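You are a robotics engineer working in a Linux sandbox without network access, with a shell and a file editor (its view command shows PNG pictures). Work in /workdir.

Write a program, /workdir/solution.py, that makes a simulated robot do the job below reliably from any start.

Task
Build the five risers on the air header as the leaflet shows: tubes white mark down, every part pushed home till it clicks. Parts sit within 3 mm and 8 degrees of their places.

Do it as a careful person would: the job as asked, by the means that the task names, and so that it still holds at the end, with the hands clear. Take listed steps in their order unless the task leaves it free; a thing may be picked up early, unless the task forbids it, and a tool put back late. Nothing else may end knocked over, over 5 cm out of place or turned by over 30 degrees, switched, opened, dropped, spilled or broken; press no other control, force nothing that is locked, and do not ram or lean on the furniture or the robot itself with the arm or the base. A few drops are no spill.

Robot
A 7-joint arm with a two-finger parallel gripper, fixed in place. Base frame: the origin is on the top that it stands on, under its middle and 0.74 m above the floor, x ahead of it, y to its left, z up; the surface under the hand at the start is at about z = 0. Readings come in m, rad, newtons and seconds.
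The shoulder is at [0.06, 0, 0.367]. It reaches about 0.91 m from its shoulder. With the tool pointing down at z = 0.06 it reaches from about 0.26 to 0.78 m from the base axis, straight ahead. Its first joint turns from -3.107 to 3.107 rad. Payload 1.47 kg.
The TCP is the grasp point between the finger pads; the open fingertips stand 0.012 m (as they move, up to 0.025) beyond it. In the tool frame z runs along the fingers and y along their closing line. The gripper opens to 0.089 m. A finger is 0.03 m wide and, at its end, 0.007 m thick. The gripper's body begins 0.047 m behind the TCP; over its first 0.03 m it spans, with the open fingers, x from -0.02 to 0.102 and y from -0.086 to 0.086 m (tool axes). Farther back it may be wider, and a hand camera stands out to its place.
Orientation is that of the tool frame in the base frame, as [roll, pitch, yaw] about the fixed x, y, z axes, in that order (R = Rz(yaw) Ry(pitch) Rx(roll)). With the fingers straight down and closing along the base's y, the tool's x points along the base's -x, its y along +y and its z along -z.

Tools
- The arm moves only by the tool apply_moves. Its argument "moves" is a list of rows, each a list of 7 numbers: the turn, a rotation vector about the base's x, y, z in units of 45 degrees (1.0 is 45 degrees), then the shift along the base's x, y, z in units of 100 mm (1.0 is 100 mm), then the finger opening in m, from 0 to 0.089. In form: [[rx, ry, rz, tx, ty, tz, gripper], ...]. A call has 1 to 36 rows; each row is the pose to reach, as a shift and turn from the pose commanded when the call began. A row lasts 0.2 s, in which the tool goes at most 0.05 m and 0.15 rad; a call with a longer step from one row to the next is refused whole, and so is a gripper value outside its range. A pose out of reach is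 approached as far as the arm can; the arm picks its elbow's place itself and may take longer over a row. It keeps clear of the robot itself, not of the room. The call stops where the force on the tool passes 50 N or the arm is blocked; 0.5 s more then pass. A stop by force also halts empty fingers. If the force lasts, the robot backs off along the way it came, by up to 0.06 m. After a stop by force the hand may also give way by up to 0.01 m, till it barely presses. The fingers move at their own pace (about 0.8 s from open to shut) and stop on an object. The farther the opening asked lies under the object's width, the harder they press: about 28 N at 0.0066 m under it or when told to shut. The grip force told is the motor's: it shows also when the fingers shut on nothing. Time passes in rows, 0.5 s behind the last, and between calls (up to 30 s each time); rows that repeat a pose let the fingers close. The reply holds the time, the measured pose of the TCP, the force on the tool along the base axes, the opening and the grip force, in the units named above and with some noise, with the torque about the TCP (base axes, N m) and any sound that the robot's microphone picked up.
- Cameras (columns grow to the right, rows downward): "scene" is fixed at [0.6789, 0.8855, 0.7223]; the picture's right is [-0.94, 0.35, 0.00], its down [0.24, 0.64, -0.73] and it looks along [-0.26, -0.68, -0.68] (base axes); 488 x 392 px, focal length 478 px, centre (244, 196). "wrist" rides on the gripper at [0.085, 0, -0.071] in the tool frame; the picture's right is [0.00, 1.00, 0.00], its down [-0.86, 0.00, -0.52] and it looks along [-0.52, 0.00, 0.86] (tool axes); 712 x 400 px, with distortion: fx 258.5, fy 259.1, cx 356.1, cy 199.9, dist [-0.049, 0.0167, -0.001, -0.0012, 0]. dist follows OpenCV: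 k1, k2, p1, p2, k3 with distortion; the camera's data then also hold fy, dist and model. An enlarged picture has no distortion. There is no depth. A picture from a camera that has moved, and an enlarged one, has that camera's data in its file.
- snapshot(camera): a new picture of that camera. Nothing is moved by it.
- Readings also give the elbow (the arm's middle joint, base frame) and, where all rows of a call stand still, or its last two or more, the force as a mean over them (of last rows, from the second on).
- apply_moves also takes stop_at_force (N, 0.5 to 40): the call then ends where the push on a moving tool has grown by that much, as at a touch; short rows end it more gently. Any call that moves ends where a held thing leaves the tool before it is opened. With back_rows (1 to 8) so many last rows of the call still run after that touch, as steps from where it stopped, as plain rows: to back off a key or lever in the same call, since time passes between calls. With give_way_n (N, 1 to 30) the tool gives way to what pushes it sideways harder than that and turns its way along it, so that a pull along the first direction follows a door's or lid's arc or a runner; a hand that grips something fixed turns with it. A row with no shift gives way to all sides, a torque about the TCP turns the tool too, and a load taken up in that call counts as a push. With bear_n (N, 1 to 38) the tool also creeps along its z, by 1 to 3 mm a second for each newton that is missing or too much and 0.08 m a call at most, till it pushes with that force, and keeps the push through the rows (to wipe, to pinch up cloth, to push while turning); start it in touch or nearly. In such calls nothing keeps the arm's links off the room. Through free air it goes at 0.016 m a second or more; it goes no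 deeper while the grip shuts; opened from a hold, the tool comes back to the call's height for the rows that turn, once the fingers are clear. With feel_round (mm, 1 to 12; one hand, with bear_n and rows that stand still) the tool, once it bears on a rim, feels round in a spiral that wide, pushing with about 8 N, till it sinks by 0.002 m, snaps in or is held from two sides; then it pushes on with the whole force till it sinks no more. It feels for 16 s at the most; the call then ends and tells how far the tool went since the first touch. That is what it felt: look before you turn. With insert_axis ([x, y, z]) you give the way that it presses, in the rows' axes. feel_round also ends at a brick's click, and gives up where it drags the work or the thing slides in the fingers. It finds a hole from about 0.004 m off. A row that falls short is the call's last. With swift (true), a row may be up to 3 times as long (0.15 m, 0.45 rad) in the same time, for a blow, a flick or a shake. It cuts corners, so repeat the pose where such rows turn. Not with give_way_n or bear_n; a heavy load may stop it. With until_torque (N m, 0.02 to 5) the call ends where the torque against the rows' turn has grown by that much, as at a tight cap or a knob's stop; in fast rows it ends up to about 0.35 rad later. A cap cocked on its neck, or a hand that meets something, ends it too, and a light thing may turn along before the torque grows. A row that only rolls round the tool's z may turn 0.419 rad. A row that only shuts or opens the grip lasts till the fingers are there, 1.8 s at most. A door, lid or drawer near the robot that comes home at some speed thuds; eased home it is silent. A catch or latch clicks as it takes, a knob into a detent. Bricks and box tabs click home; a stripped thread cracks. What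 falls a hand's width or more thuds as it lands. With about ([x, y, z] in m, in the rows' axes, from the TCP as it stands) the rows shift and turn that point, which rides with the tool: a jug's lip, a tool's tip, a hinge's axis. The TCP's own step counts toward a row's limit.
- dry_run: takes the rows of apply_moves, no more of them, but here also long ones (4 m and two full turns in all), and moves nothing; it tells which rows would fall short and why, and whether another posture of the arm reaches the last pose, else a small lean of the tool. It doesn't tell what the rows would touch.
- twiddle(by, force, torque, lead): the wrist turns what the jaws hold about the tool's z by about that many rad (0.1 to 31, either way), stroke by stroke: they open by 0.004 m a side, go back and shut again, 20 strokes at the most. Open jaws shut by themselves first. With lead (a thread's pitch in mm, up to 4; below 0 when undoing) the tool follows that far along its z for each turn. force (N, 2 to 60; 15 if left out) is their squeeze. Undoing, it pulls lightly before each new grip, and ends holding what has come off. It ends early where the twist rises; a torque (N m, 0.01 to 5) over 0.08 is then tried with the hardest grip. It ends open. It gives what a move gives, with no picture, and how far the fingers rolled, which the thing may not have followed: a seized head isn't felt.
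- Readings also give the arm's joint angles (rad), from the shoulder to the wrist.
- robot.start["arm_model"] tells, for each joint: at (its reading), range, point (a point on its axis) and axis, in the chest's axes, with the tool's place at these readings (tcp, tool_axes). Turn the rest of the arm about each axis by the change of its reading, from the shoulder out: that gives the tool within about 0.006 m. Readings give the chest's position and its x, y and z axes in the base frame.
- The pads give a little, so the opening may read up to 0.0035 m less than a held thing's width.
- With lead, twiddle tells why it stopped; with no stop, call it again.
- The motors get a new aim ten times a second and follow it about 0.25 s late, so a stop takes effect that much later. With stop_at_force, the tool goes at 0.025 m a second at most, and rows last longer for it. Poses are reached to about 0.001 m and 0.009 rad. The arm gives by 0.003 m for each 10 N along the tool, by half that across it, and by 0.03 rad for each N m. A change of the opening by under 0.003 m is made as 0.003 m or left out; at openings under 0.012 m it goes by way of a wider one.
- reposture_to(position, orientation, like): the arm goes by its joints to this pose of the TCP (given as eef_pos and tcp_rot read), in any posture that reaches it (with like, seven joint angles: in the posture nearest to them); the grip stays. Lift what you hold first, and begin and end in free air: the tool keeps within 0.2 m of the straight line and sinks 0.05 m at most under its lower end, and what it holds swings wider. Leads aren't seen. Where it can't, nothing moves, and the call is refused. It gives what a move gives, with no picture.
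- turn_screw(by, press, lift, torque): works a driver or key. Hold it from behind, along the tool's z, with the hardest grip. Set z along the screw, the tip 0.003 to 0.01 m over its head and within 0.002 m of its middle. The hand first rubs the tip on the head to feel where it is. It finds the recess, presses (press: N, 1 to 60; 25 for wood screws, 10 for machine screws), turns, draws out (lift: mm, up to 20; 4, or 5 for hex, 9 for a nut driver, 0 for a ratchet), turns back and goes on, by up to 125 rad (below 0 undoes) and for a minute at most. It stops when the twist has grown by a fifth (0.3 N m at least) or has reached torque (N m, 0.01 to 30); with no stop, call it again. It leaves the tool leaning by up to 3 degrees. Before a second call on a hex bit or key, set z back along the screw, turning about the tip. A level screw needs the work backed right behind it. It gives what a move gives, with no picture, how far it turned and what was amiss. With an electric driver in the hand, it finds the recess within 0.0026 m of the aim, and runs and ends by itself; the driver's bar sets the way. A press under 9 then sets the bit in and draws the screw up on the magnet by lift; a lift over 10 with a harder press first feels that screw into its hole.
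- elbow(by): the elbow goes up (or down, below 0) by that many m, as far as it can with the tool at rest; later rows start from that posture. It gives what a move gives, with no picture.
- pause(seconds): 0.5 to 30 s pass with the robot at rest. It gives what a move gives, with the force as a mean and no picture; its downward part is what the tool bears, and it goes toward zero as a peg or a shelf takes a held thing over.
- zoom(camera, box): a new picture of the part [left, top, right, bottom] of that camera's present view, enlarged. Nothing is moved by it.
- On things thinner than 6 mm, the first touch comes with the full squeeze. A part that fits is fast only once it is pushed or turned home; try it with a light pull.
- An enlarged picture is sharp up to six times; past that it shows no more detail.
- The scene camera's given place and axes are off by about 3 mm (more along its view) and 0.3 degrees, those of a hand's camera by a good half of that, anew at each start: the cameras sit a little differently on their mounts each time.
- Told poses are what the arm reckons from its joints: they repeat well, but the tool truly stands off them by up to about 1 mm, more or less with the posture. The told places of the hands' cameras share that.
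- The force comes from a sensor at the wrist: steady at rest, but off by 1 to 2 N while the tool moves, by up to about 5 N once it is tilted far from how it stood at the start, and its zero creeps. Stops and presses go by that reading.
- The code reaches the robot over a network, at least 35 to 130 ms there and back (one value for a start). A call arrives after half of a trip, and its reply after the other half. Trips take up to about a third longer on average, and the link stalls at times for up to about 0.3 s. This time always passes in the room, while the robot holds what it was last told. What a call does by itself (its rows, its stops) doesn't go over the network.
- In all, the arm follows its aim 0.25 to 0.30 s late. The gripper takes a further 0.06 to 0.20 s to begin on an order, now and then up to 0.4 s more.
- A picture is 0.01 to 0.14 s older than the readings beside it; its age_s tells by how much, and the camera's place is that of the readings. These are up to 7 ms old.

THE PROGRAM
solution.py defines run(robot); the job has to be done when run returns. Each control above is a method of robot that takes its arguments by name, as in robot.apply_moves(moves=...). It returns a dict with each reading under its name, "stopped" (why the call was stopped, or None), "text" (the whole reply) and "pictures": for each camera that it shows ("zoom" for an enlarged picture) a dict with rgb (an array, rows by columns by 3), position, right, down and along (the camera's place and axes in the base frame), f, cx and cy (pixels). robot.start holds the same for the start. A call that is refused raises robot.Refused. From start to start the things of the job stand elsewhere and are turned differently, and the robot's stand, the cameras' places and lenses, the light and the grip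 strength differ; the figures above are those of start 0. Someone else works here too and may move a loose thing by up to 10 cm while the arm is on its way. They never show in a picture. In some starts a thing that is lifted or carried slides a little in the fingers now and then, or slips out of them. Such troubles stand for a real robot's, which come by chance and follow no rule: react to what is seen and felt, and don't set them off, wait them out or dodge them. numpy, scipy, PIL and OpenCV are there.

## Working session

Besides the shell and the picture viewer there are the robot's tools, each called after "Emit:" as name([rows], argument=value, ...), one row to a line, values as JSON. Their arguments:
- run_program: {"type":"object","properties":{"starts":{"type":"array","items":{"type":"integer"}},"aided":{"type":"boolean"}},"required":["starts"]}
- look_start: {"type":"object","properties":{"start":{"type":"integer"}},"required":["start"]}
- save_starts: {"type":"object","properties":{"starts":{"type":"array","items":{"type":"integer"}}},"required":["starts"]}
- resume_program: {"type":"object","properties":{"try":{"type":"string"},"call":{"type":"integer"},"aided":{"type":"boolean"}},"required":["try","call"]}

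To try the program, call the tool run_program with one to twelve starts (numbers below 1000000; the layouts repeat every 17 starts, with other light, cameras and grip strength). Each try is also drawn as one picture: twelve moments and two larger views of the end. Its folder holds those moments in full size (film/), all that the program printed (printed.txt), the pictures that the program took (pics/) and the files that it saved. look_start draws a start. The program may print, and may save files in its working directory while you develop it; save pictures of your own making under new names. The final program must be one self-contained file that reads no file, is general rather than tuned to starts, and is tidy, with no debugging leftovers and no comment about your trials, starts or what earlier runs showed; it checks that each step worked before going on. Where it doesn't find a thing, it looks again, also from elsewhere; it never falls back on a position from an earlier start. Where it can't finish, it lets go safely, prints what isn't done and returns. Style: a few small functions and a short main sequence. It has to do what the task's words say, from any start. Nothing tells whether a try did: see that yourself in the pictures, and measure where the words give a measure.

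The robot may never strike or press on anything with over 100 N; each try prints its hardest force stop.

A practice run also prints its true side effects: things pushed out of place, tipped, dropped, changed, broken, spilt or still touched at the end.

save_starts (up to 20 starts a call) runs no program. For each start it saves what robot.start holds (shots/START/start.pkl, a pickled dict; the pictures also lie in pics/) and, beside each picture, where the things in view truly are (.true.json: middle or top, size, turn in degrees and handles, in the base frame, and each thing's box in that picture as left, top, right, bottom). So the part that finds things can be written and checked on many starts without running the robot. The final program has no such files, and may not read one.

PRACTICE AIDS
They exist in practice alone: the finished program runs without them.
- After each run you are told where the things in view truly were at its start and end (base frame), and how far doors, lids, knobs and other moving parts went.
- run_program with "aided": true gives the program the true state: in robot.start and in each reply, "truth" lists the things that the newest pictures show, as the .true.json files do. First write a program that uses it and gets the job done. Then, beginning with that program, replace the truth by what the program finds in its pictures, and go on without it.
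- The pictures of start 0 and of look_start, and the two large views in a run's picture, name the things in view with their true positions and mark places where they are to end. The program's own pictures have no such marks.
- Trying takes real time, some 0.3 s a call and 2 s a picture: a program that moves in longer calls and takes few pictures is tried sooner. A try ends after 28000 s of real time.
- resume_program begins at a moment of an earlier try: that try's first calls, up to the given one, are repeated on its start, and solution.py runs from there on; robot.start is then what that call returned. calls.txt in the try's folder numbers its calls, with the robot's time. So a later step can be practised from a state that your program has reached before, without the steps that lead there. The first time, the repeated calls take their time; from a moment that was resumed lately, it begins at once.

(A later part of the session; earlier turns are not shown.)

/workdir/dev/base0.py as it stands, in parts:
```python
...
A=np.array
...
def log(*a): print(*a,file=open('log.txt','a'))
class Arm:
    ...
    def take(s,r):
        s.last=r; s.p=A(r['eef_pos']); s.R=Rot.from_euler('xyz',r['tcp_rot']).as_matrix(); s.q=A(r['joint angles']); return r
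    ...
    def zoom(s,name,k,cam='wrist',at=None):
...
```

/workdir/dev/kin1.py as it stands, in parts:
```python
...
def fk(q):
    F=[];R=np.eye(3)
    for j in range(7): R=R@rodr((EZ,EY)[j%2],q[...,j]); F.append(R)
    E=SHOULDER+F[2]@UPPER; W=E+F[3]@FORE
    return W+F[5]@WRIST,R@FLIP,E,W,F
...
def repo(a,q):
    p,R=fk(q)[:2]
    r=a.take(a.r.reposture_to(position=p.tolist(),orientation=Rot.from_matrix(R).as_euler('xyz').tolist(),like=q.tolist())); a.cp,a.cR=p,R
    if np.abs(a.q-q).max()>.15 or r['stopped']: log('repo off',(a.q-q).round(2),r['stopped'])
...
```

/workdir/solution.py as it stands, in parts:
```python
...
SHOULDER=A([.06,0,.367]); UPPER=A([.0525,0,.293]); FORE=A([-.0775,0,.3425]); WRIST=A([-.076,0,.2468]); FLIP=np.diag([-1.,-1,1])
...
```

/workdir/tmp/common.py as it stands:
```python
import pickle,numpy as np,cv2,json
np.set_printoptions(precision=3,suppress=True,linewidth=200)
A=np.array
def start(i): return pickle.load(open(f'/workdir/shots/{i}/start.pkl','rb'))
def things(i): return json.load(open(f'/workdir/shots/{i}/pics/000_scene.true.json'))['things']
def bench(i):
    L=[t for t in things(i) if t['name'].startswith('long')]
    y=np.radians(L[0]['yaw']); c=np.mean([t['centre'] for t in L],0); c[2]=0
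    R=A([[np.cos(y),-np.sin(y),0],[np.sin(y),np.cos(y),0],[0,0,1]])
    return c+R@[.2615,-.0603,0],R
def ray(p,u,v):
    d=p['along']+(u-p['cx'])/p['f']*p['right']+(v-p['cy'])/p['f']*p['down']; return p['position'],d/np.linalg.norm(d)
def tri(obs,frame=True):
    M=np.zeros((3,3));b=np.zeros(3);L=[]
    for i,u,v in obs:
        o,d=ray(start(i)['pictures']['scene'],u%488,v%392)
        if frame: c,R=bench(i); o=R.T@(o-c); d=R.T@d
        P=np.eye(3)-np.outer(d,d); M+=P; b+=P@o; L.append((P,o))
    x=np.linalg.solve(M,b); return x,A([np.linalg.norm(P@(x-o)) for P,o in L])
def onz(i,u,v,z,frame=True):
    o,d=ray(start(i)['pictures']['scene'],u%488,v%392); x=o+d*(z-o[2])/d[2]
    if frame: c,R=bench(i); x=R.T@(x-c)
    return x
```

View /workdir/tmp/a.png

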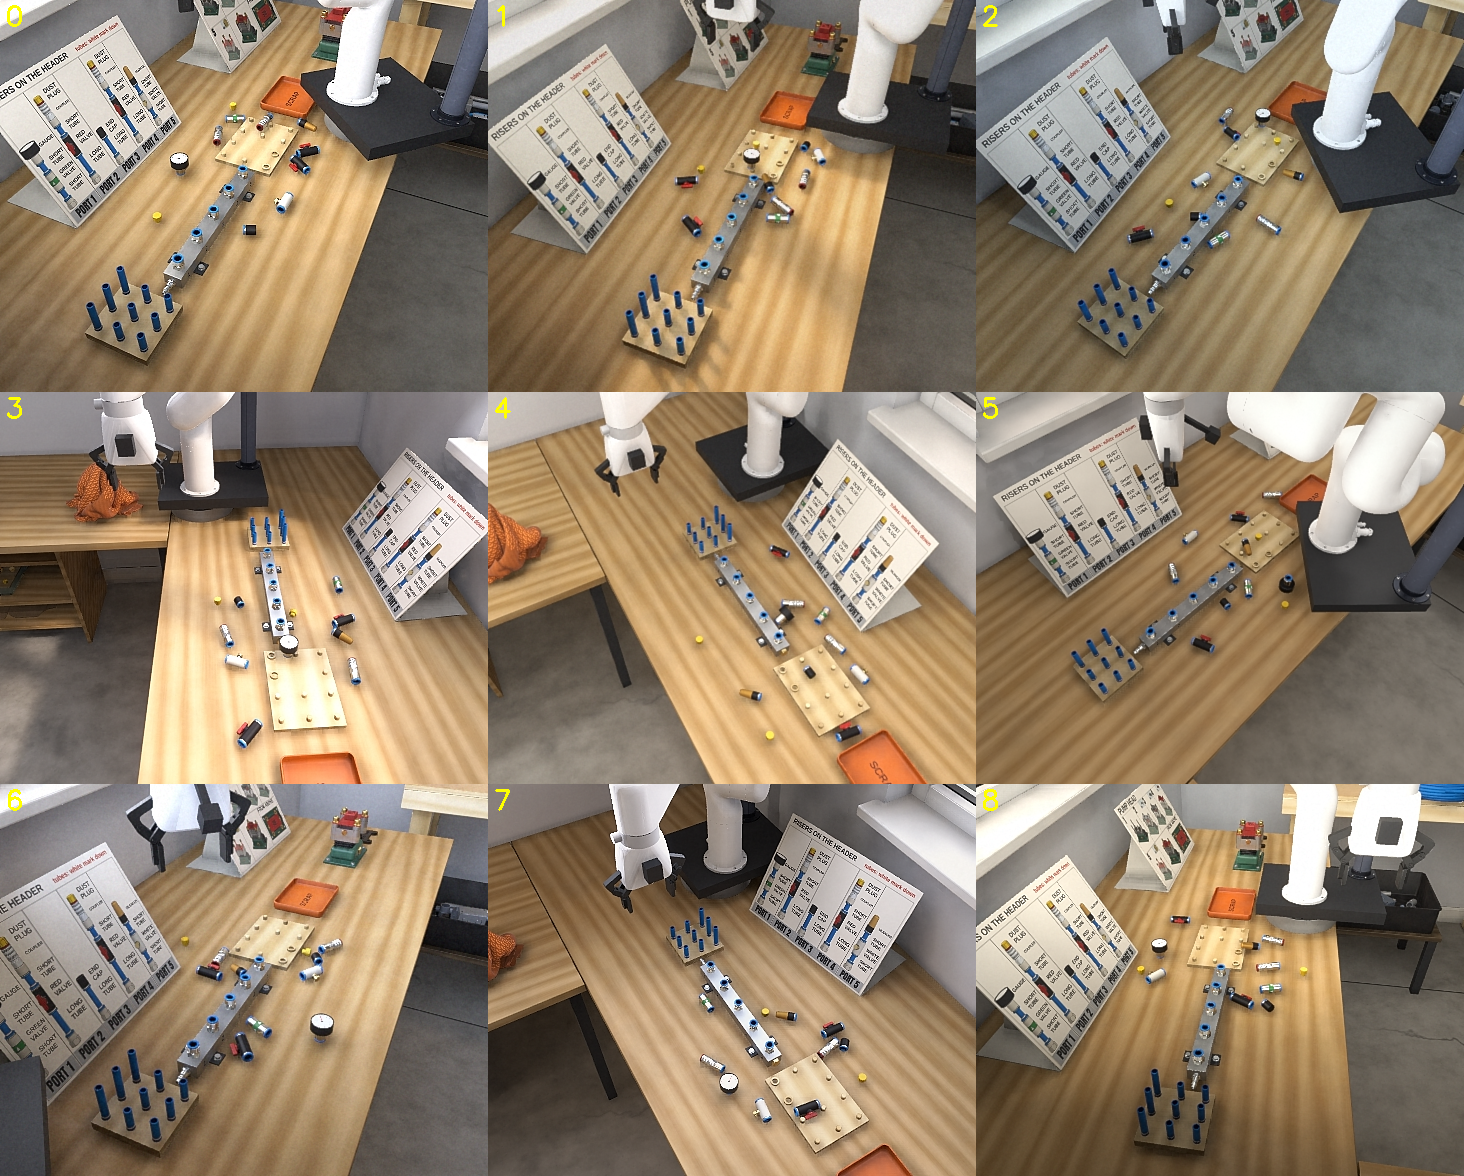

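View /workdir/tmp/b.png

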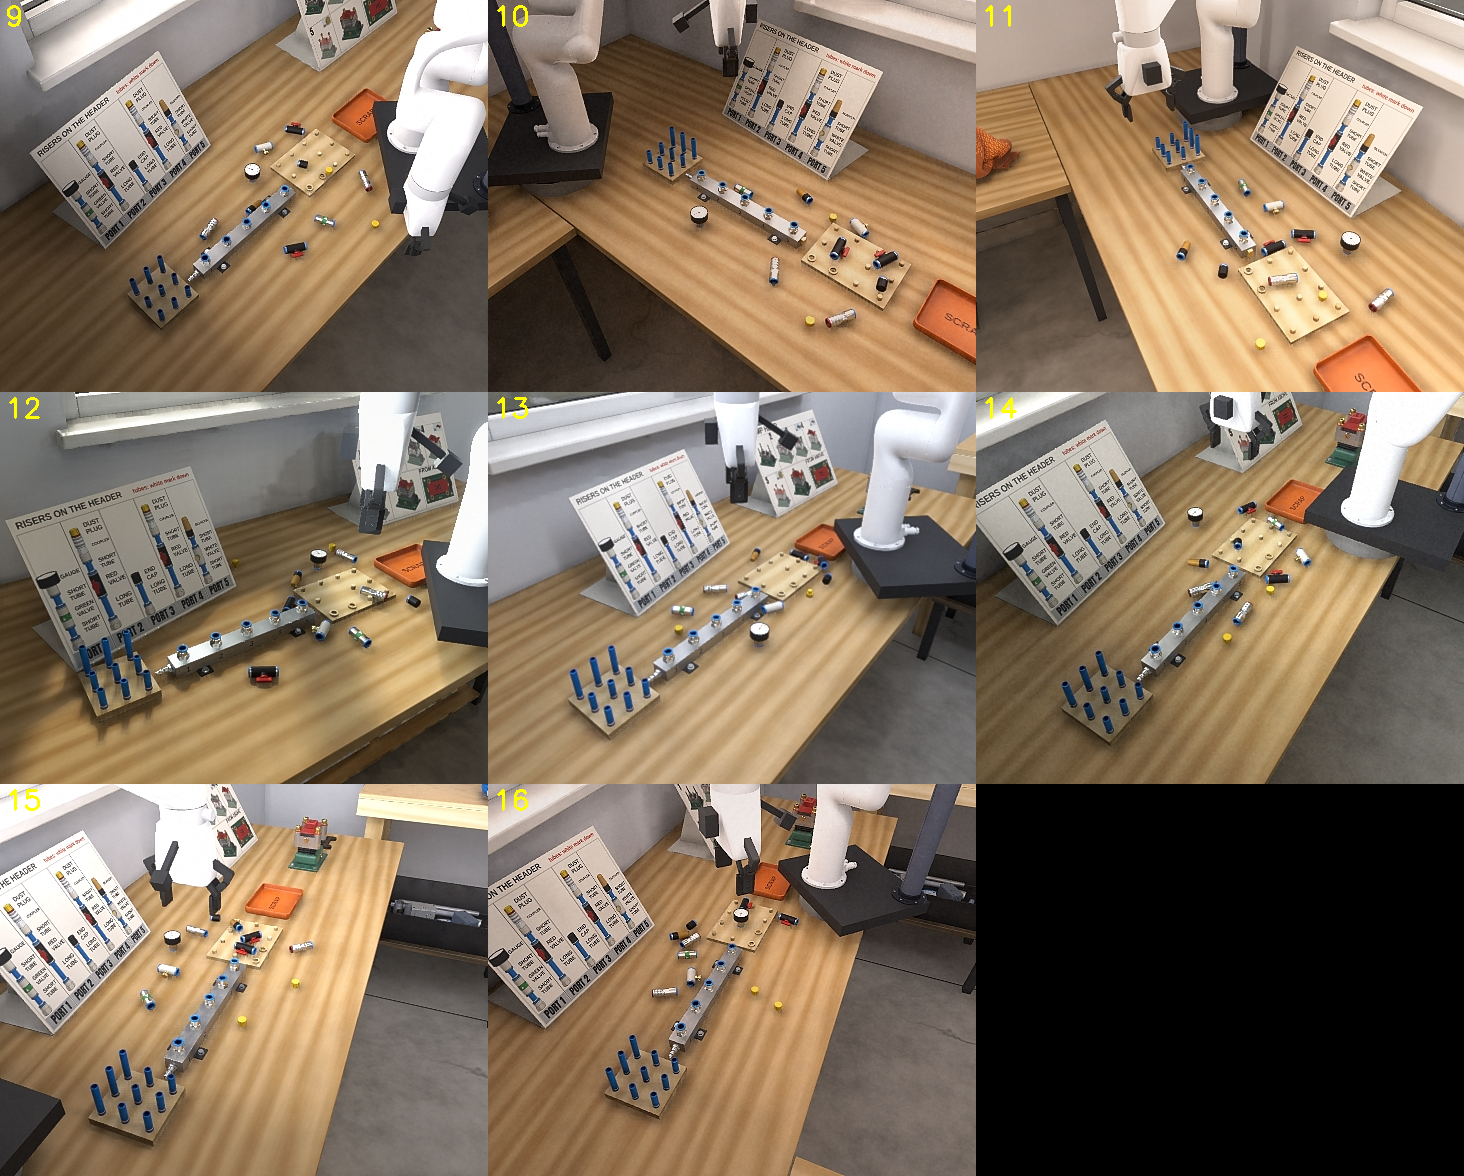

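```bash
cd /workdir/tmp; python3 - <<'E'
from common import *
def proj(p,X):
    d=X-p['position']; z=d@p['along']; return np.c_[p['cx']+p['f']*(d@p['right'])/z,p['cy']+p['f']*(d@p['down'])/z]
rng=np.random.default_rng(0)
for i in range(17):
    s=start(i); c,R=bench(i); out=[]
    X=np.c_[rng.uniform(-.2,.4,600),rng.uniform(-.25,.1,600),np.zeros(600)]@R.T+c
    for cam in ('scene','wrist'):
        p=s['pictures'][cam]; im=p['rgb'].astype(float); uv=proj(p,X).astype(int); ok=(uv>=0).all(1)&(uv[:,0]<im.shape[1])&(uv[:,1]<im.shape[0])
        w=np.median(im[uv[ok,1],uv[ok,0]],0) if ok.any() else np.zeros(3)
        b=im[(im[...,2]>1.8*im[...,0]+10)]; b=np.median(b,0) if len(b) else np.zeros(3)
        out+=[w.astype(int),(w/max(1,w[0])).round(2)[1:],b.astype(int)]
    print(i,*out)
print({k:(v if not hasattr(v,'shape') else v.shape) for k,v in start(0)['pictures']['wrist'].items()})
print([k for k in start(0)])
import pickle
p=pickle.load(open('/workdir/runs/007_start0/l1.pkl','rb')); print({k:v for k,v in p.items() if k not in('rgb','truth')})
E
```

```text
0 [211 174 123] [0.82 0.58] [21 51 84] [222 188 134] [0.85 0.6 ] [ 30  74 117]
1 [203 162 108] [0.8  0.53] [31 60 95] [179 155 111] [0.87 0.62] [ 35  80 130]
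2 [150 133  97] [0.89 0.65] [ 26  58 101] [159 141 106] [0.88 0.66] [ 22  59 102]
3 [241 203 155] [0.84 0.64] [ 35  72 121] [238 197 144] [0.83 0.61] [ 43  80 123]
4 [211 172 119] [0.82 0.56] [ 41  78 123] [193 156 110] [0.81 0.57] [ 33  68 109]
5 [142 114  78] [0.81 0.55] [30 60 97] [161 129  88] [0.8  0.55] [ 31  68 111]
6 [182 157 123] [0.86 0.67] [15 41 70] [209 170 127] [0.81 0.61] [29 56 90]
7 [194 161 126] [0.83 0.65] [20 52 91] [218 183 138] [0.84 0.63] [ 41  80 134]
8 [182 148  97] [0.81 0.53] [ 21  68 105] [196 164 115] [0.84 0.59] [24 59 93]
9 [169 136  93] [0.8  0.55] [21 42 71] [227 188 142] [0.83 0.63] [ 23  65 106]
10 [193 148 103] [0.77 0.53] [18 46 74] [190 166 123] [0.87 0.65] [ 37  74 121]
11 [217 173 122] [0.8  0.56] [ 30  67 106] [229 180 122] [0.79 0.53] [ 47  89 135]
12 [161 137  93] [0.85 0.58] [18 49 79] [172 143  96] [0.83 0.56] [27 60 95]
13 [194 163 124] [0.84 0.64] [ 23  66 118] [204 167 129] [0.82 0.63] [ 46  88 142]
14 [174 148 104] [0.85 0.6 ] [17 45 77] [184 155 113] [0.84 0.61] [ 35  68 109]
15 [211 173 125] [0.82 0.59] [19 56 97] [248 205 154] [0.83 0.62] [ 55 112 184]
16 [185 142  96] [0.77 0.52] [20 51 85] [163 129  91] [0.79 0.56] [30 59 98]
{'position': (3,), 'right': (3,), 'down': (3,), 'along': (3,), 'f': 258.5, 'cx': 356.1, 'cy': 199.9, 'fy': 259.1, 'dist': (5,), 'model': 'radial', 'age_s': 0.117, 'rgb': (400, 712, 3)}
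['stopped', 'text', 'time', 'eef_pos', 'tcp_rot', 'contact_force', 'torque', 'opening', 'grip_force', 'joint angles', 'elbow', 'chest position', 'chest axes', 'pictures', 'arm_model']
{'position': array([0.679, 0.885, 0.722]), 'right': array([-0.937,  0.35 ,  0.   ]), 'down': array([ 0.239,  0.64 , -0.73 ]), 'along': array([-0.255, -0.684, -0.683]), 'f': 2862.9, 'cx': 1394.8, 'cy': 303.9, 'age_s': 0.117, 'tcp': array([0.448, 0.036, 0.424]), 'R': array([[-1.   ,  0.   , -0.   ],
       [ 0.   ,  1.   , -0.004],
       [ 0.   , -0.004, -1.   ]])}
```

```bash
cd /workdir; cat > dev/r.py <<'E'
def run(robot):
    a=Arm(robot);K=None; rad=np.radians
    for box in ([300,100,360,300],[300,100,420,220],[300,200,340,240],[-50,-20,100,100]):
        try:
            p=robot.zoom(camera='wrist',box=box)['pictures']['zoom']; log(box,p['rgb'].shape,p['f'],p['cx'],p['cy'],p['along'])
        except robot.Refused as e: log(box,e)
    out=[]
    def go(q):
        q=A(q,float); q0=a.q.copy(); n=int(np.ceil(np.abs(q-q0).max()/.5))
        for k in range(1,n+1):
            try: repo(a,q0+(q-q0)*k/n)
            except robot.Refused as e: log('refused',(q0+(q-q0)*k/n).round(2),e)
    for q in ([0.3,.3,0,1.9,0,.3,0],[.8,.5,0,1.8,0,-.5,0],[.2,1.2,1.57,1.2,0,.6,0],[1.5,1.2,-1.57,1.2,0,.6,0],[1.5,1.2,-1.57,1.2,1.57,.3,0],[1.5,1.2,-1.57,1.2,-1.57,-.6,0],[.2,1.2,1.57,1.4,2.9,.9,0]):
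        go([0.5,0,0,1.5,0,.3,0]); go(q); out.append((a.q.copy(),robot.snapshot(camera='scene')['pictures']['scene']))
    pickle.dump(out,open('arm.pkl','wb'))
    # wrist self-collision map
    base=A([0.5,-.2,0,1.2,0,0,0]); go(base); res=[]
    for q7 in np.linspace(-2.8,2.8,9):
        for sg,rng in ((1,np.arange(1.3,3.1,.1)),(-1,-np.arange(.5,1.7,.1))):
            q=base.copy(); q[6]=q7; q[5]=rng[0]; go(q)
            for v in rng:
                q[5]=v; p,R=fk(q)[:2]
                try:
                    r=a.take(robot.reposture_to(position=p.tolist(),orientation=Rot.from_matrix(R).as_euler('xyz').tolist(),like=q.tolist()))
                    if np.abs(a.q-q).max()>.1: log('q7 %.2f q6 %.2f off'%(q7,v),a.q.round(2)); break
                except robot.Refused as e: log('q7 %.2f q6 %.2f'%(q7,v),e); break
E
cat dev/base0.py dev/kin0.py dev/kin1.py dev/r.py > solution.py; cat > tmp/t.py <<'E'
import sys; sys.path.insert(0,'/workdir'); exec(open('/workdir/solution.py').read())
for q in ([0.3,.3,0,1.9,0,.3,0],[.8,.5,0,1.8,0,-.5,0],[.2,1.2,1.57,1.2,0,.6,0],[1.5,1.2,-1.57,1.2,0,.6,0],[1.5,1.2,-1.57,1.2,1.57,.3,0],[1.5,1.2,-1.57,1.2,-1.57,-.6,0],[.2,1.2,1.57,1.4,2.9,.9,0],[0.5,-.2,0,1.2,0,1.5,0]):
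    print([x.round(2) for x in (fk(A(q))[0],fk(A(q))[2],fk(A(q))[3])])
E
python3 tmp/t.py
```

```text
[array([0.7 , 0.2 , 0.34]), array([0.19, 0.04, 0.63]), array([0.5 , 0.14, 0.49])]
[array([0.58, 0.54, 0.45]), array([0.19, 0.13, 0.6 ]), array([0.4 , 0.35, 0.43])]
[array([0.4 , 0.68, 0.55]), array([0.32, 0.11, 0.47]), array([0.44, 0.43, 0.54])]
[array([0.69, 0.43, 0.55]), array([0.13, 0.27, 0.47]), array([0.44, 0.43, 0.54])]
[array([0.68, 0.5 , 0.58]), array([0.13, 0.27, 0.47]), array([0.44, 0.43, 0.54])]
[array([0.59, 0.55, 0.38]), array([0.13, 0.27, 0.47]), array([0.44, 0.43, 0.54])]
[array([0.49, 0.66, 0.62]), array([0.32, 0.11, 0.47]), array([0.38, 0.45, 0.52])]
[array([0.45, 0.21, 0.76]), array([ 0.05, -0.  ,  0.66]), array([0.27, 0.11, 0.91])]
```

```bash
cd /workdir; python3 - <<'E'
s=open('dev/r.py').read()
a=s.index("    for q in ([0.3"); b=s.index("\n",a)
s=s[:a]+"    for q in ([0.4,1.3,0,.7,0,-.3,0],[.1,1.55,1.57,1.2,0,.6,0],[1.,1.55,-1.57,1.6,0,.6,0],[.9,1.55,-1.57,1.6,1.57,-.3,0],[.9,1.55,-1.57,1.6,-1.57,.3,0],[0,1.55,1.57,1.6,2.9,-.6,0],[.5,.6,0,2.2,0,-.8,0]):"+s[b:]
open('dev/r.py','w').write(s)
E
cat dev/base0.py dev/kin0.py dev/kin1.py dev/r.py > solution.py; cat > tmp/t.py <<'E'
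import sys; sys.path.insert(0,'/workdir'); exec(open('/workdir/solution.py').read())
for q in ([0.4,1.3,0,.7,0,-.3,0],[.1,1.55,1.57,1.2,0,.6,0],[1.,1.55,-1.57,1.6,0,.6,0],[.9,1.55,-1.57,1.6,1.57,-.3,0],[.9,1.55,-1.57,1.6,-1.57,.3,0],[0,1.55,1.57,1.6,2.9,-.6,0],[.5,.6,0,2.2,0,-.8,0]):
    print([x.round(2) for x in (fk(A(q))[0],fk(A(q))[2],fk(A(q))[3])])
E
python3 tmp/t.py
```

```text
[array([0.88, 0.35, 0.37]), array([0.33, 0.12, 0.39]), array([0.65, 0.25, 0.32])]
[array([0.5 , 0.65, 0.38]), array([0.35, 0.08, 0.37]), array([0.51, 0.39, 0.38])]
[array([ 0.75, -0.11,  0.37]), array([0.26, 0.22, 0.37]), array([0.59, 0.09, 0.37])]
[array([ 0.76, -0.1 ,  0.52]), array([0.28, 0.2 , 0.37]), array([0.6 , 0.04, 0.37])]
[array([ 0.79, -0.13,  0.37]), array([0.28, 0.2 , 0.37]), array([0.6 , 0.04, 0.37])]
[array([0.22, 0.55, 0.32]), array([0.35, 0.05, 0.37]), array([0.42, 0.4 , 0.37])]
[array([0.63, 0.31, 0.25]), array([0.24, 0.1 , 0.58]), array([0.41, 0.19, 0.28])]
```

Emit:
run_program(starts=[9])

```text
start 9: the program ran to its end; ended at 462 s after 420 calls; force stops 3, the hardest at 69 N; side effects: none; picture: runs/028_start9/film.png
truly, at the start (base frame, m): short blue tube middle [0.688, 0.46, 0.031], turned -135.0 degrees; green-banded check valve middle [0.297, 0.201, 0.01], turned 67.0 degrees; short blue tube middle [0.66, 0.432, 0.031], turned -135.0 degrees; push-in gauge middle [0.477, 0.057, 0.022], turned 107.0 degrees; long blue tube middle [0.752, 0.397, 0.044], turned -135.0 degrees; red-handled valve middle [0.376, 0.286, 0.01], turned 102.0 degrees; short blue tube middle [0.631, 0.404, 0.031], turned -135.0 degrees; push-in coupler middle [0.59, 0.219, 0.01], turned -30.0 degrees; yellow dust plug middle [0.272, 0.049, 0.02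], turned 104.0 degrees; long blue tube middle [0.723, 0.368, 0.044], turned -135.0 degrees; black end cap middle [0.34, 0.023, 0.02], turned -109.0 degrees; long blue tube middle [0.695, 0.34, 0.044], turned -135.0 degrees; red-handled valve middle [0.35, -0.117, 0.012], turned 76.0 degrees; short blue tube middle [0.72, 0.429, 0.031], turned -135.0 degrees; push-in coupler middle [0.175, 0.075, 0.01], turned -169.0 degrees; yellow dust plug middle [0.172, 0.216, 0.01], turned 49.0 degrees
truly, at the end (base frame, m): short blue tube middle [0.688, 0.46, 0.031], turned -135.0 degrees; green-banded check valve middle [0.297, 0.201, 0.01], turned 67.0 degrees; short blue tube middle [0.66, 0.432, 0.031], turned -135.0 degrees; push-in gauge middle [0.477, 0.057, 0.022], turned 107.0 degrees; long blue tube middle [0.752, 0.397, 0.044], turned -135.0 degrees; red-handled valve middle [0.376, 0.286, 0.01], turned 102.0 degrees; short blue tube middle [0.631, 0.404, 0.031], turned -135.0 degrees; push-in coupler middle [0.59, 0.219, 0.01], turned -30.0 degrees; yellow dust plug middle [0.272, 0.049, 0.02], turned 104.0 degrees; long blue tube middle [0.723, 0.368, 0.044], turned -135.0 degrees; black end cap middle [0.34, 0.023, 0.02], turned -109.0 degrees; long blue tube middle [0.695, 0.34, 0.044], turned -135.0 degrees; red-handled valve middle [0.35, -0.117, 0.012], turned 76.0 degrees; short blue tube middle [0.72, 0.429, 0.031], turned -135.0 degrees; push-in coupler middle [0.175, 0.075, 0.01], turned -169.0 degrees; yellow dust plug middle [0.172, 0.216, 0.01], turned 49.0 degrees
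```

```bash
cd /workdir; cat runs/028_start9/log.txt | cut -c1-260
```

```text
[300, 100, 360, 300] (398, 712, 3) 510.7 407.9 198.3 [ 0.5167 -0.0017 -0.8562]
[300, 100, 420, 220] (398, 712, 3) 851.2 342.6 331.2 [ 0.5167 -0.0018 -0.8562]
[300, 200, 340, 240] (398, 712, 3) 2564.2 715.1 -0.9 [ 0.5167 -0.0018 -0.8562]
[-50, -20, 100, 100] -50 is not a number from 0 to 712
repo off [ 0.03  0.01 -0.09  0.03 -0.02  0.01  0.05] the force on the tool passed its limit at 60 N (the readings are from after the stop); the commanded pose is now the measured one
repo off [ 0.1   0.23 -0.39  0.06 -0.03  0.06  0.07] the force on the tool passed its limit at 67 N (the readings are from after the stop); the commanded pose is now the measured one
repo off [-0.23 -0.57  0.69 -0.09 -0.38 -0.56 -0.31] None
repo off [ 0.1   0.33 -0.33  0.02 -0.38 -0.01  0.05] the held thing left the tool; the commanded pose is now the measured one
repo off [ 0.16  0.51 -0.59  0.05 -0.61 -0.03  0.05] the force on the tool passed its limit at 69 N (the readings are from after the stop); the commanded pose is now the measured one
q7 -2.80 q6 2.80 it found no way there; nothing moved
q7 -2.80 q6 -0.70 off [ 0.39 -0.2   0.07  1.2   0.   -0.7  -2.76]
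q7 -2.10 q6 3.00 it found no way there; nothing moved
q7 -1.40 q6 2.80 it found no way there; nothing moved
q7 1.40 q6 2.90 it found no way there; nothing moved
q7 2.10 q6 3.00 it found no way there; nothing moved
q7 2.10 q6 -0.50 off [ 0.64 -0.2  -0.08  1.2   0.03 -0.5   2.01]
q7 2.80 q6 2.80 it found no way there; nothing moved
q7 2.80 q6 -1.00 off [ 0.6  -0.2  -0.07  1.2  -0.02 -1.    2.78]
```

```bash
cd /workdir; cat > tmp/t.py <<'E'
import sys; sys.path.insert(0,'/workdir'); exec(open('/workdir/runs/028_start9/solution.py').read())
out=pickle.load(open('/workdir/runs/028_start9/arm.pkl','rb'))
def proj(p,X):
    d=X-p['position']; z=d@p['along']; return A([p['cx']+p['f']*(d@p['right'])/z,p['cy']+p['f']*(d@p['down'])/z]),p['f']/z
def chain(a,b,r,n): return [(*x,r) for x in np.linspace(a,b,n)]
LINKS=[(0,0,chain([0,0,-.25],[0,0,-.06],.058,6)+chain([0,0,0],[0,.03,0],.066,2)),
 (1,0,chain([0,.05,0],[0,.04,.11],.056,4)+chain([0,0,.13],[0,0,.2],.052,3)),
 (2,1,chain([-.05,0,-.07],[0,-.04,0],.052,3)),
 (3,1,chain([0,-.04,0],[-.07,-.02,.07],.052,4)+chain([-.0775,0,.09],[-.0775,0,.2],.046,4)),
 (4,2,chain([0,0,-.13],[0,0,0],.046,4)),
 (5,2,chain([0,.05,0],[-.076,.04,0],.04,3)+chain([-.076,0,-.02],[-.076,0,.08],.045,4))]
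I=[]
for q,p in out:
    im=cv2.resize(p['rgb'][:,:,::-1],None,fx=1.5,fy=1.5,interpolation=cv2.INTER_CUBIC); t,R,E,W,F=fk(q); O=[SHOULDER,E,W]
    for k,(j,o,S) in enumerate(LINKS):
        for s in S:
            uv,sc=proj(p,O[o]+F[j]@s[:3]); cv2.circle(im,tuple((uv*1.5).astype(int)),int(sc*1.5*s[3]),[(0,0,255),(0,160,0),(255,0,0)][k%3],1)
    I.append(im); print(q.round(2))
cv2.imwrite('tmp/a.png',np.vstack([np.hstack([I[0],I[1]]),np.hstack([I[2],I[3]])]))
cv2.imwrite('tmp/b.png',np.vstack([np.hstack([I[4],I[5]]),np.hstack([I[6],I[6]])]))
E
python3 tmp/t.py
```

```text
[ 0.39  1.3   0.04  0.7   0.02 -0.29 -0.05]
[ 0.1   1.53  1.55  1.21  0.04  0.59 -0.02]
[ 1.    1.53 -1.56  1.6  -0.04  0.61  0.02]
[ 0.67  0.98 -0.88  1.51  1.19 -0.86 -0.31]
[ 0.92  1.55 -1.44  1.61 -1.63  0.32  0.07]
[ 0.    1.58  1.6   1.6   2.83 -0.61  0.06]
[ 0.52  0.6  -0.02  2.2   0.   -0.81  0.01]
```

View /workdir/tmp/a.png

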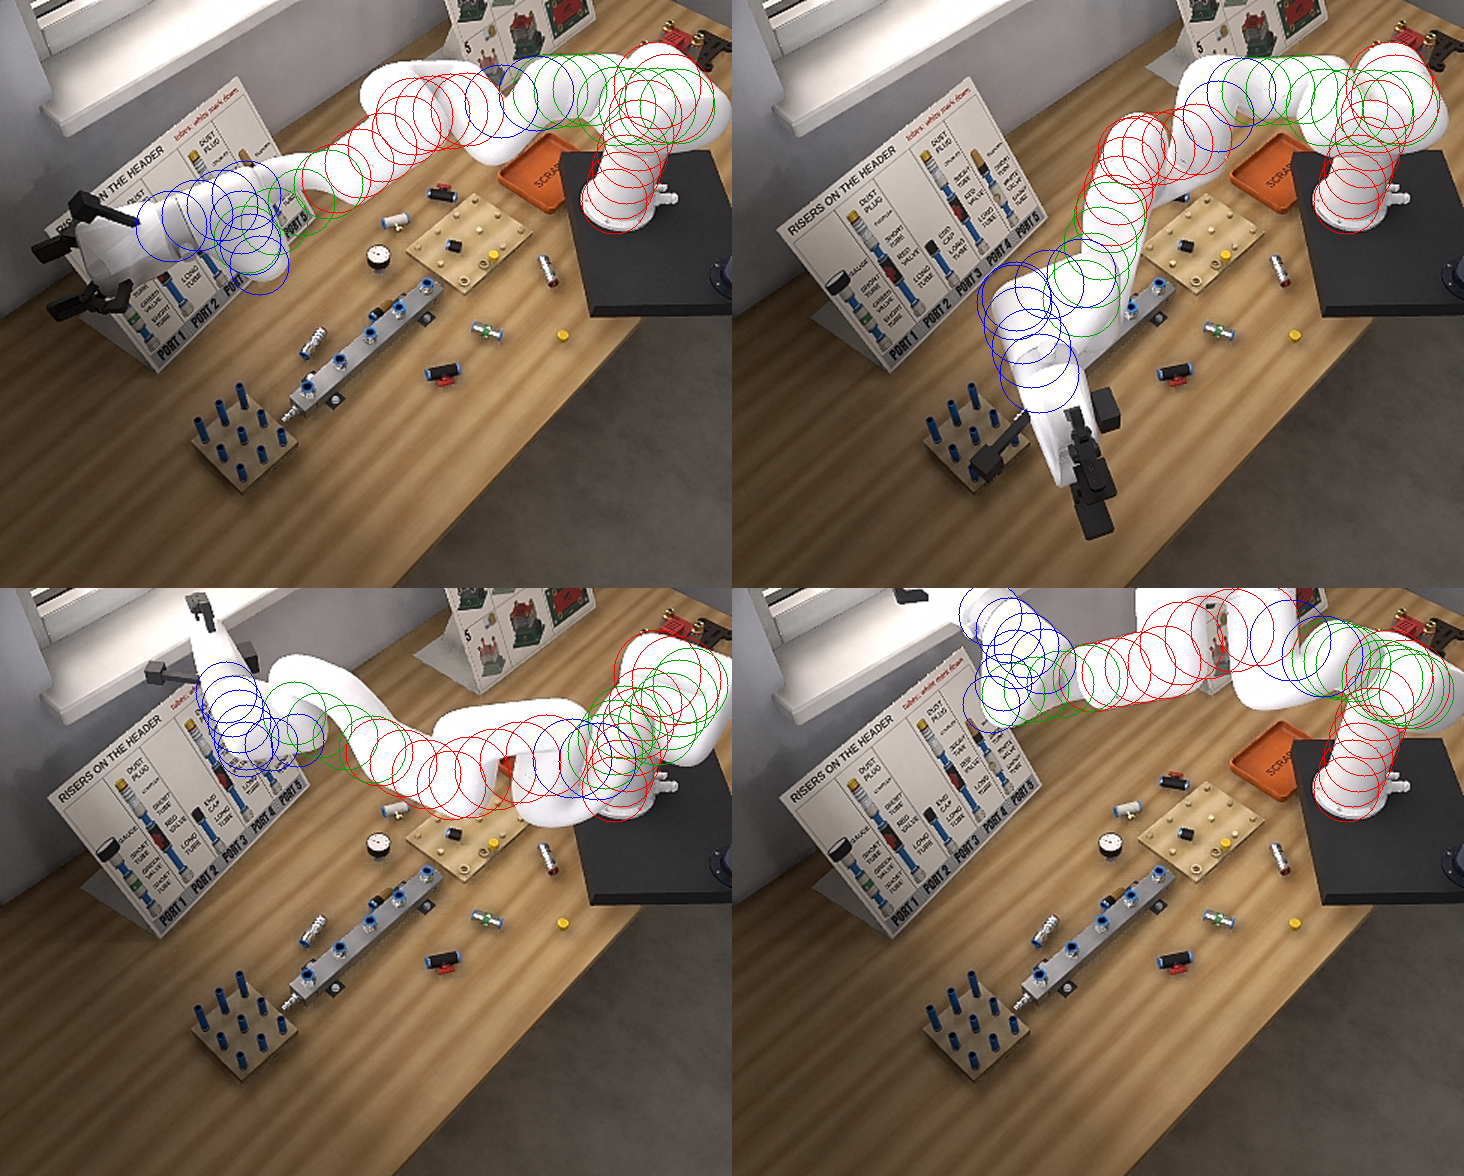

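View /workdir/tmp/b.png

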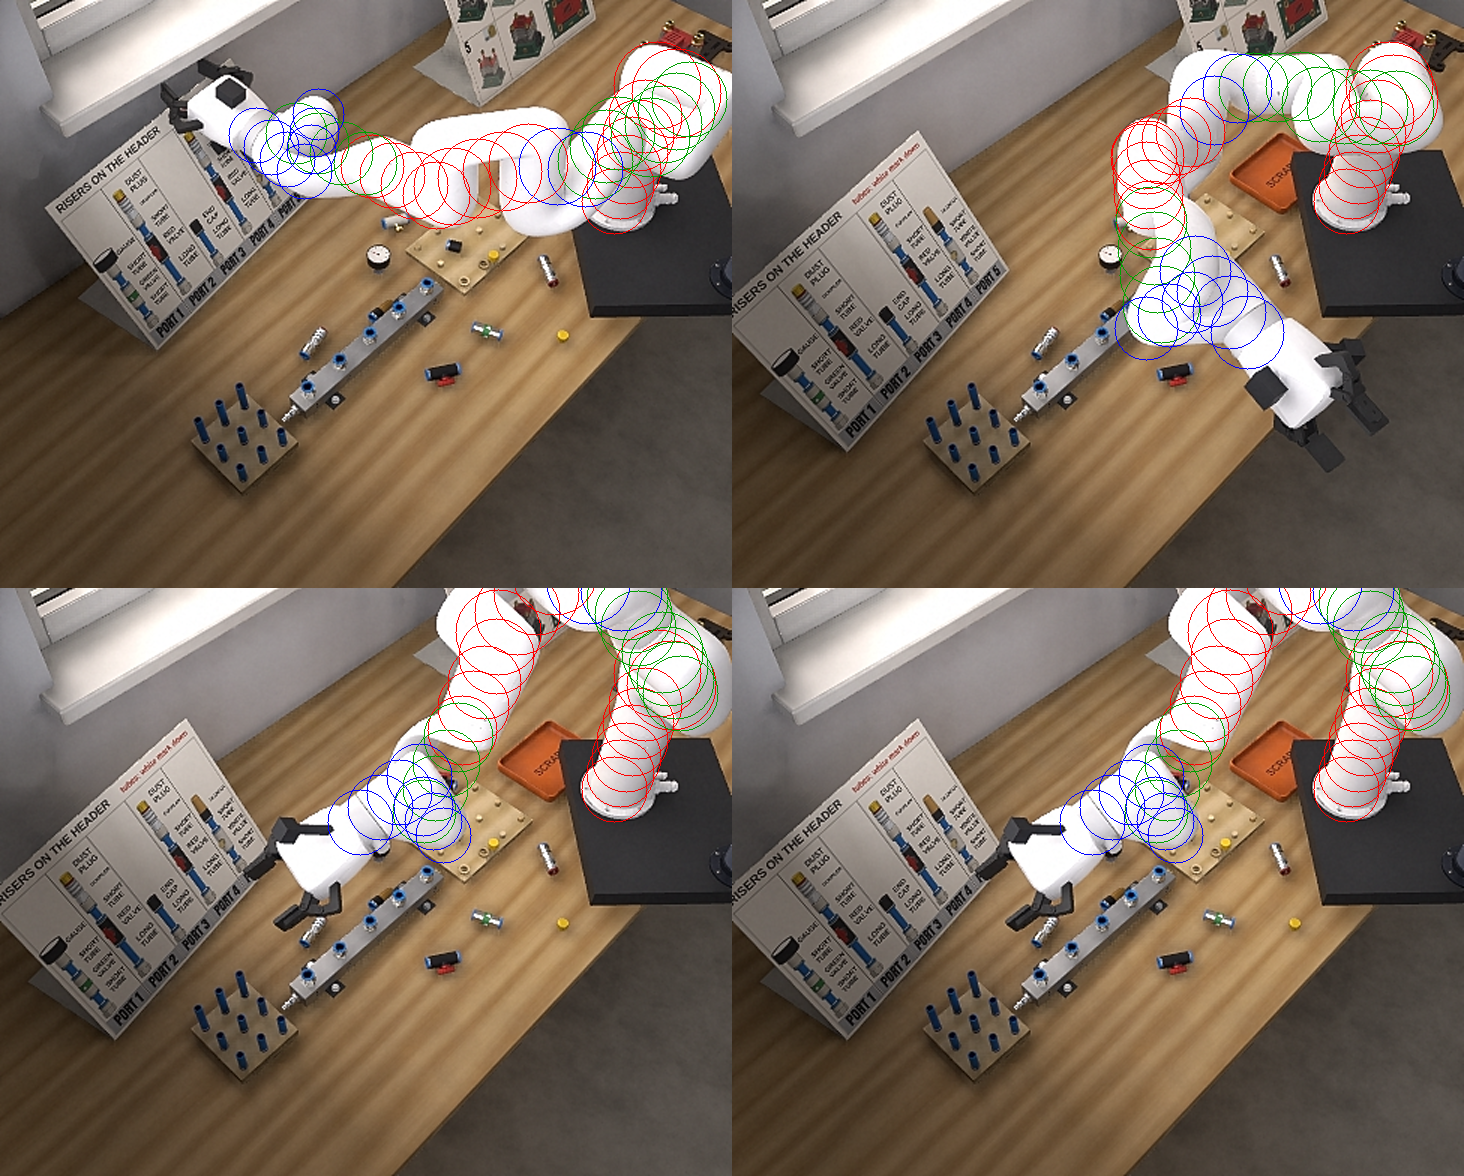

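```bash
cd /workdir; cat > tmp/t.py <<'E'
import sys; sys.path.insert(0,'/workdir'); exec(open('/workdir/runs/028_start9/solution.py').read())
out=pickle.load(open('/workdir/runs/028_start9/arm.pkl','rb'))
def proj(p,X):
    d=X-p['position']; z=d@p['along']; return A([p['cx']+p['f']*(d@p['right'])/z,p['cy']+p['f']*(d@p['down'])/z]),p['f']/z
def chain(*P):
    P=A(P)/1000; o=[P[0]]
    for a,b in zip(P,P[1:]): o+=list(np.linspace(a,b,1+int(np.ceil(np.linalg.norm(a[:3]-b[:3])/a[3]/.9)))[1:])
    return o
LINKS=[(0,0,chain((0,0,-250,62),(0,0,-60,56),(0,-20,0,62),(0,45,0,56))),
 (1,0,chain((0,75,0,52),(0,70,100,46),(0,0,125,54),(0,0,180,50))),
 (2,1,chain((-52,0,-100,50),(-30,55,-70,46),(0,55,0,50),(0,-30,0,50))),
 (3,1,chain((0,-60,0,48),(-70,-55,85,44),(-77,0,105,48),(-77,0,170,44))),
 (4,2,chain((0,0,-150,44),(0,-55,-85,36),(0,-55,0,42))),
 (5,2,chain((0,-15,0,44),(0,40,0,44),(-76,25,0,40),(-76,0,-5,44),(-76,0,90,44)))]
I=[]
for q,p in out:
    im=cv2.resize(p['rgb'][:,:,::-1],None,fx=1.5,fy=1.5,interpolation=cv2.INTER_CUBIC); t,R,E,W,F=fk(q); O=[SHOULDER,E,W]
    for k,(j,o,S) in enumerate(LINKS):
        m=np.zeros(im.shape[:2],np.uint8)
        for s in S:
            uv,sc=proj(p,O[o]+F[j]@s[:3]); cv2.circle(m,tuple((uv*1.5).astype(int)),int(sc*1.5*s[3]),1,-1)
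        cv2.drawContours(im,cv2.findContours(m,cv2.RETR_EXTERNAL,cv2.CHAIN_APPROX_NONE)[0],-1,[(0,0,255),(0,160,0),(255,0,0)][k%3],1)
    I.append(im[:450])
print(sum(len(l[2]) for l in LINKS))
cv2.imwrite('tmp/a.png',np.vstack([np.hstack([I[0],I[1]]),np.hstack([I[2],I[4]]),np.hstack([I[5],I[6]])]))
E
python3 tmp/t.py
```

```text
48
```

View /workdir/tmp/a.png

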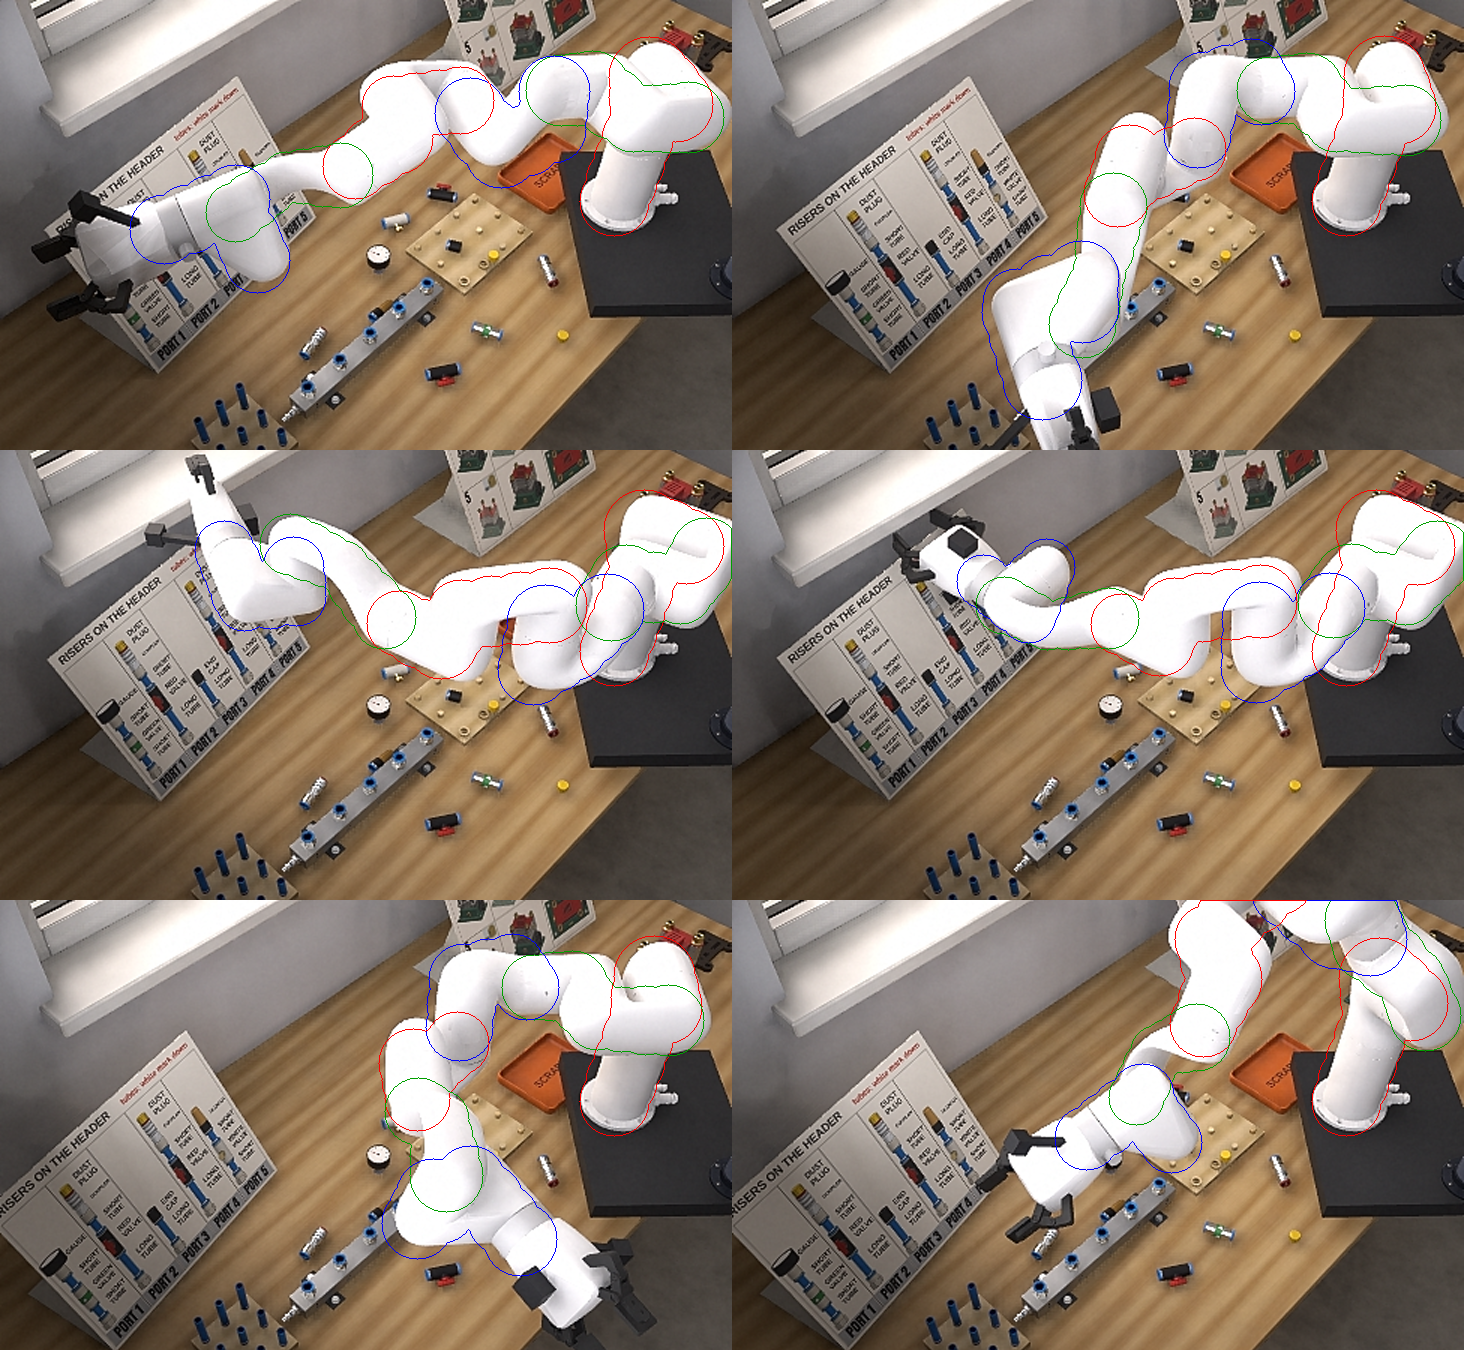

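```bash
cd /workdir/tmp; python3 - <<'E'
from common import *
I=[cv2.resize(start(i)['pictures']['scene']['rgb'][:,:,::-1],None,fx=1.5,fy=1.5,interpolation=cv2.INTER_CUBIC) for i in (9,12,4,10)]
def proj(p,X):
    d=X-p['position']; z=d@p['along']; return np.c_[p['cx']+p['f']*(d@p['right'])/z,p['cy']+p['f']*(d@p['down'])/z],z
B=[(-.165,.165,-.015,.015,0,.032),(.10,.12,-.04,.04,0,.012),(-.12,-.10,-.04,.04,0,.012),(-.322,-.20,-.05,.08,0,.012),(.2,.39,-.05,.095,0,.01),(.44,.63,-.05,.105,0,.025),(.56,.94,.22,.42,0,.35),(.8,.95,-.06,.08,0,.15),(-.4,1.2,.46,.6,.28,.33),(-.8,1.2,.56,.6,0,.6),(-.85,-.5,-.7,-.4,0,.12),(-.85,-.8,-.7,.6,0,.5)]
S=[(-.14,.14,-.135,.2,.07,.1),(-.115,-.065,.145,.195,.1,.6)]
def wire(im,p,b,R,c,col):
    V=A([[x,y,z] for x in b[:2] for y in b[2:4] for z in b[4:]])@R.T+c
    for i in range(8):
        for k in (1,2,4):
            if not i&k:
                uv,z=proj(p,np.linspace(V[i],V[i|k],40)); uv=uv[z>.1]
                if len(uv): cv2.polylines(im,[(uv*1.5).astype(np.int32)],False,col,1)
for ids,name in (((9,12,4,10),'a'),((0,3,15,8),'b')):
    I=[]
    for i in ids:
        p=start(i)['pictures']['scene']; im=cv2.resize(p['rgb'][:,:,::-1],None,fx=1.5,fy=1.5,interpolation=cv2.INTER_CUBIC); c,R=bench(i)
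        for b in B: wire(im,p,b,R,c,(0,0,255))
        for b in S: wire(im,p,b,np.eye(3),0,(0,255,0))
        I.append(im)
    cv2.imwrite(name+'.png',np.vstack([np.hstack(I[:2]),np.hstack(I[2:])]))
E
```

```text
(no output)
```

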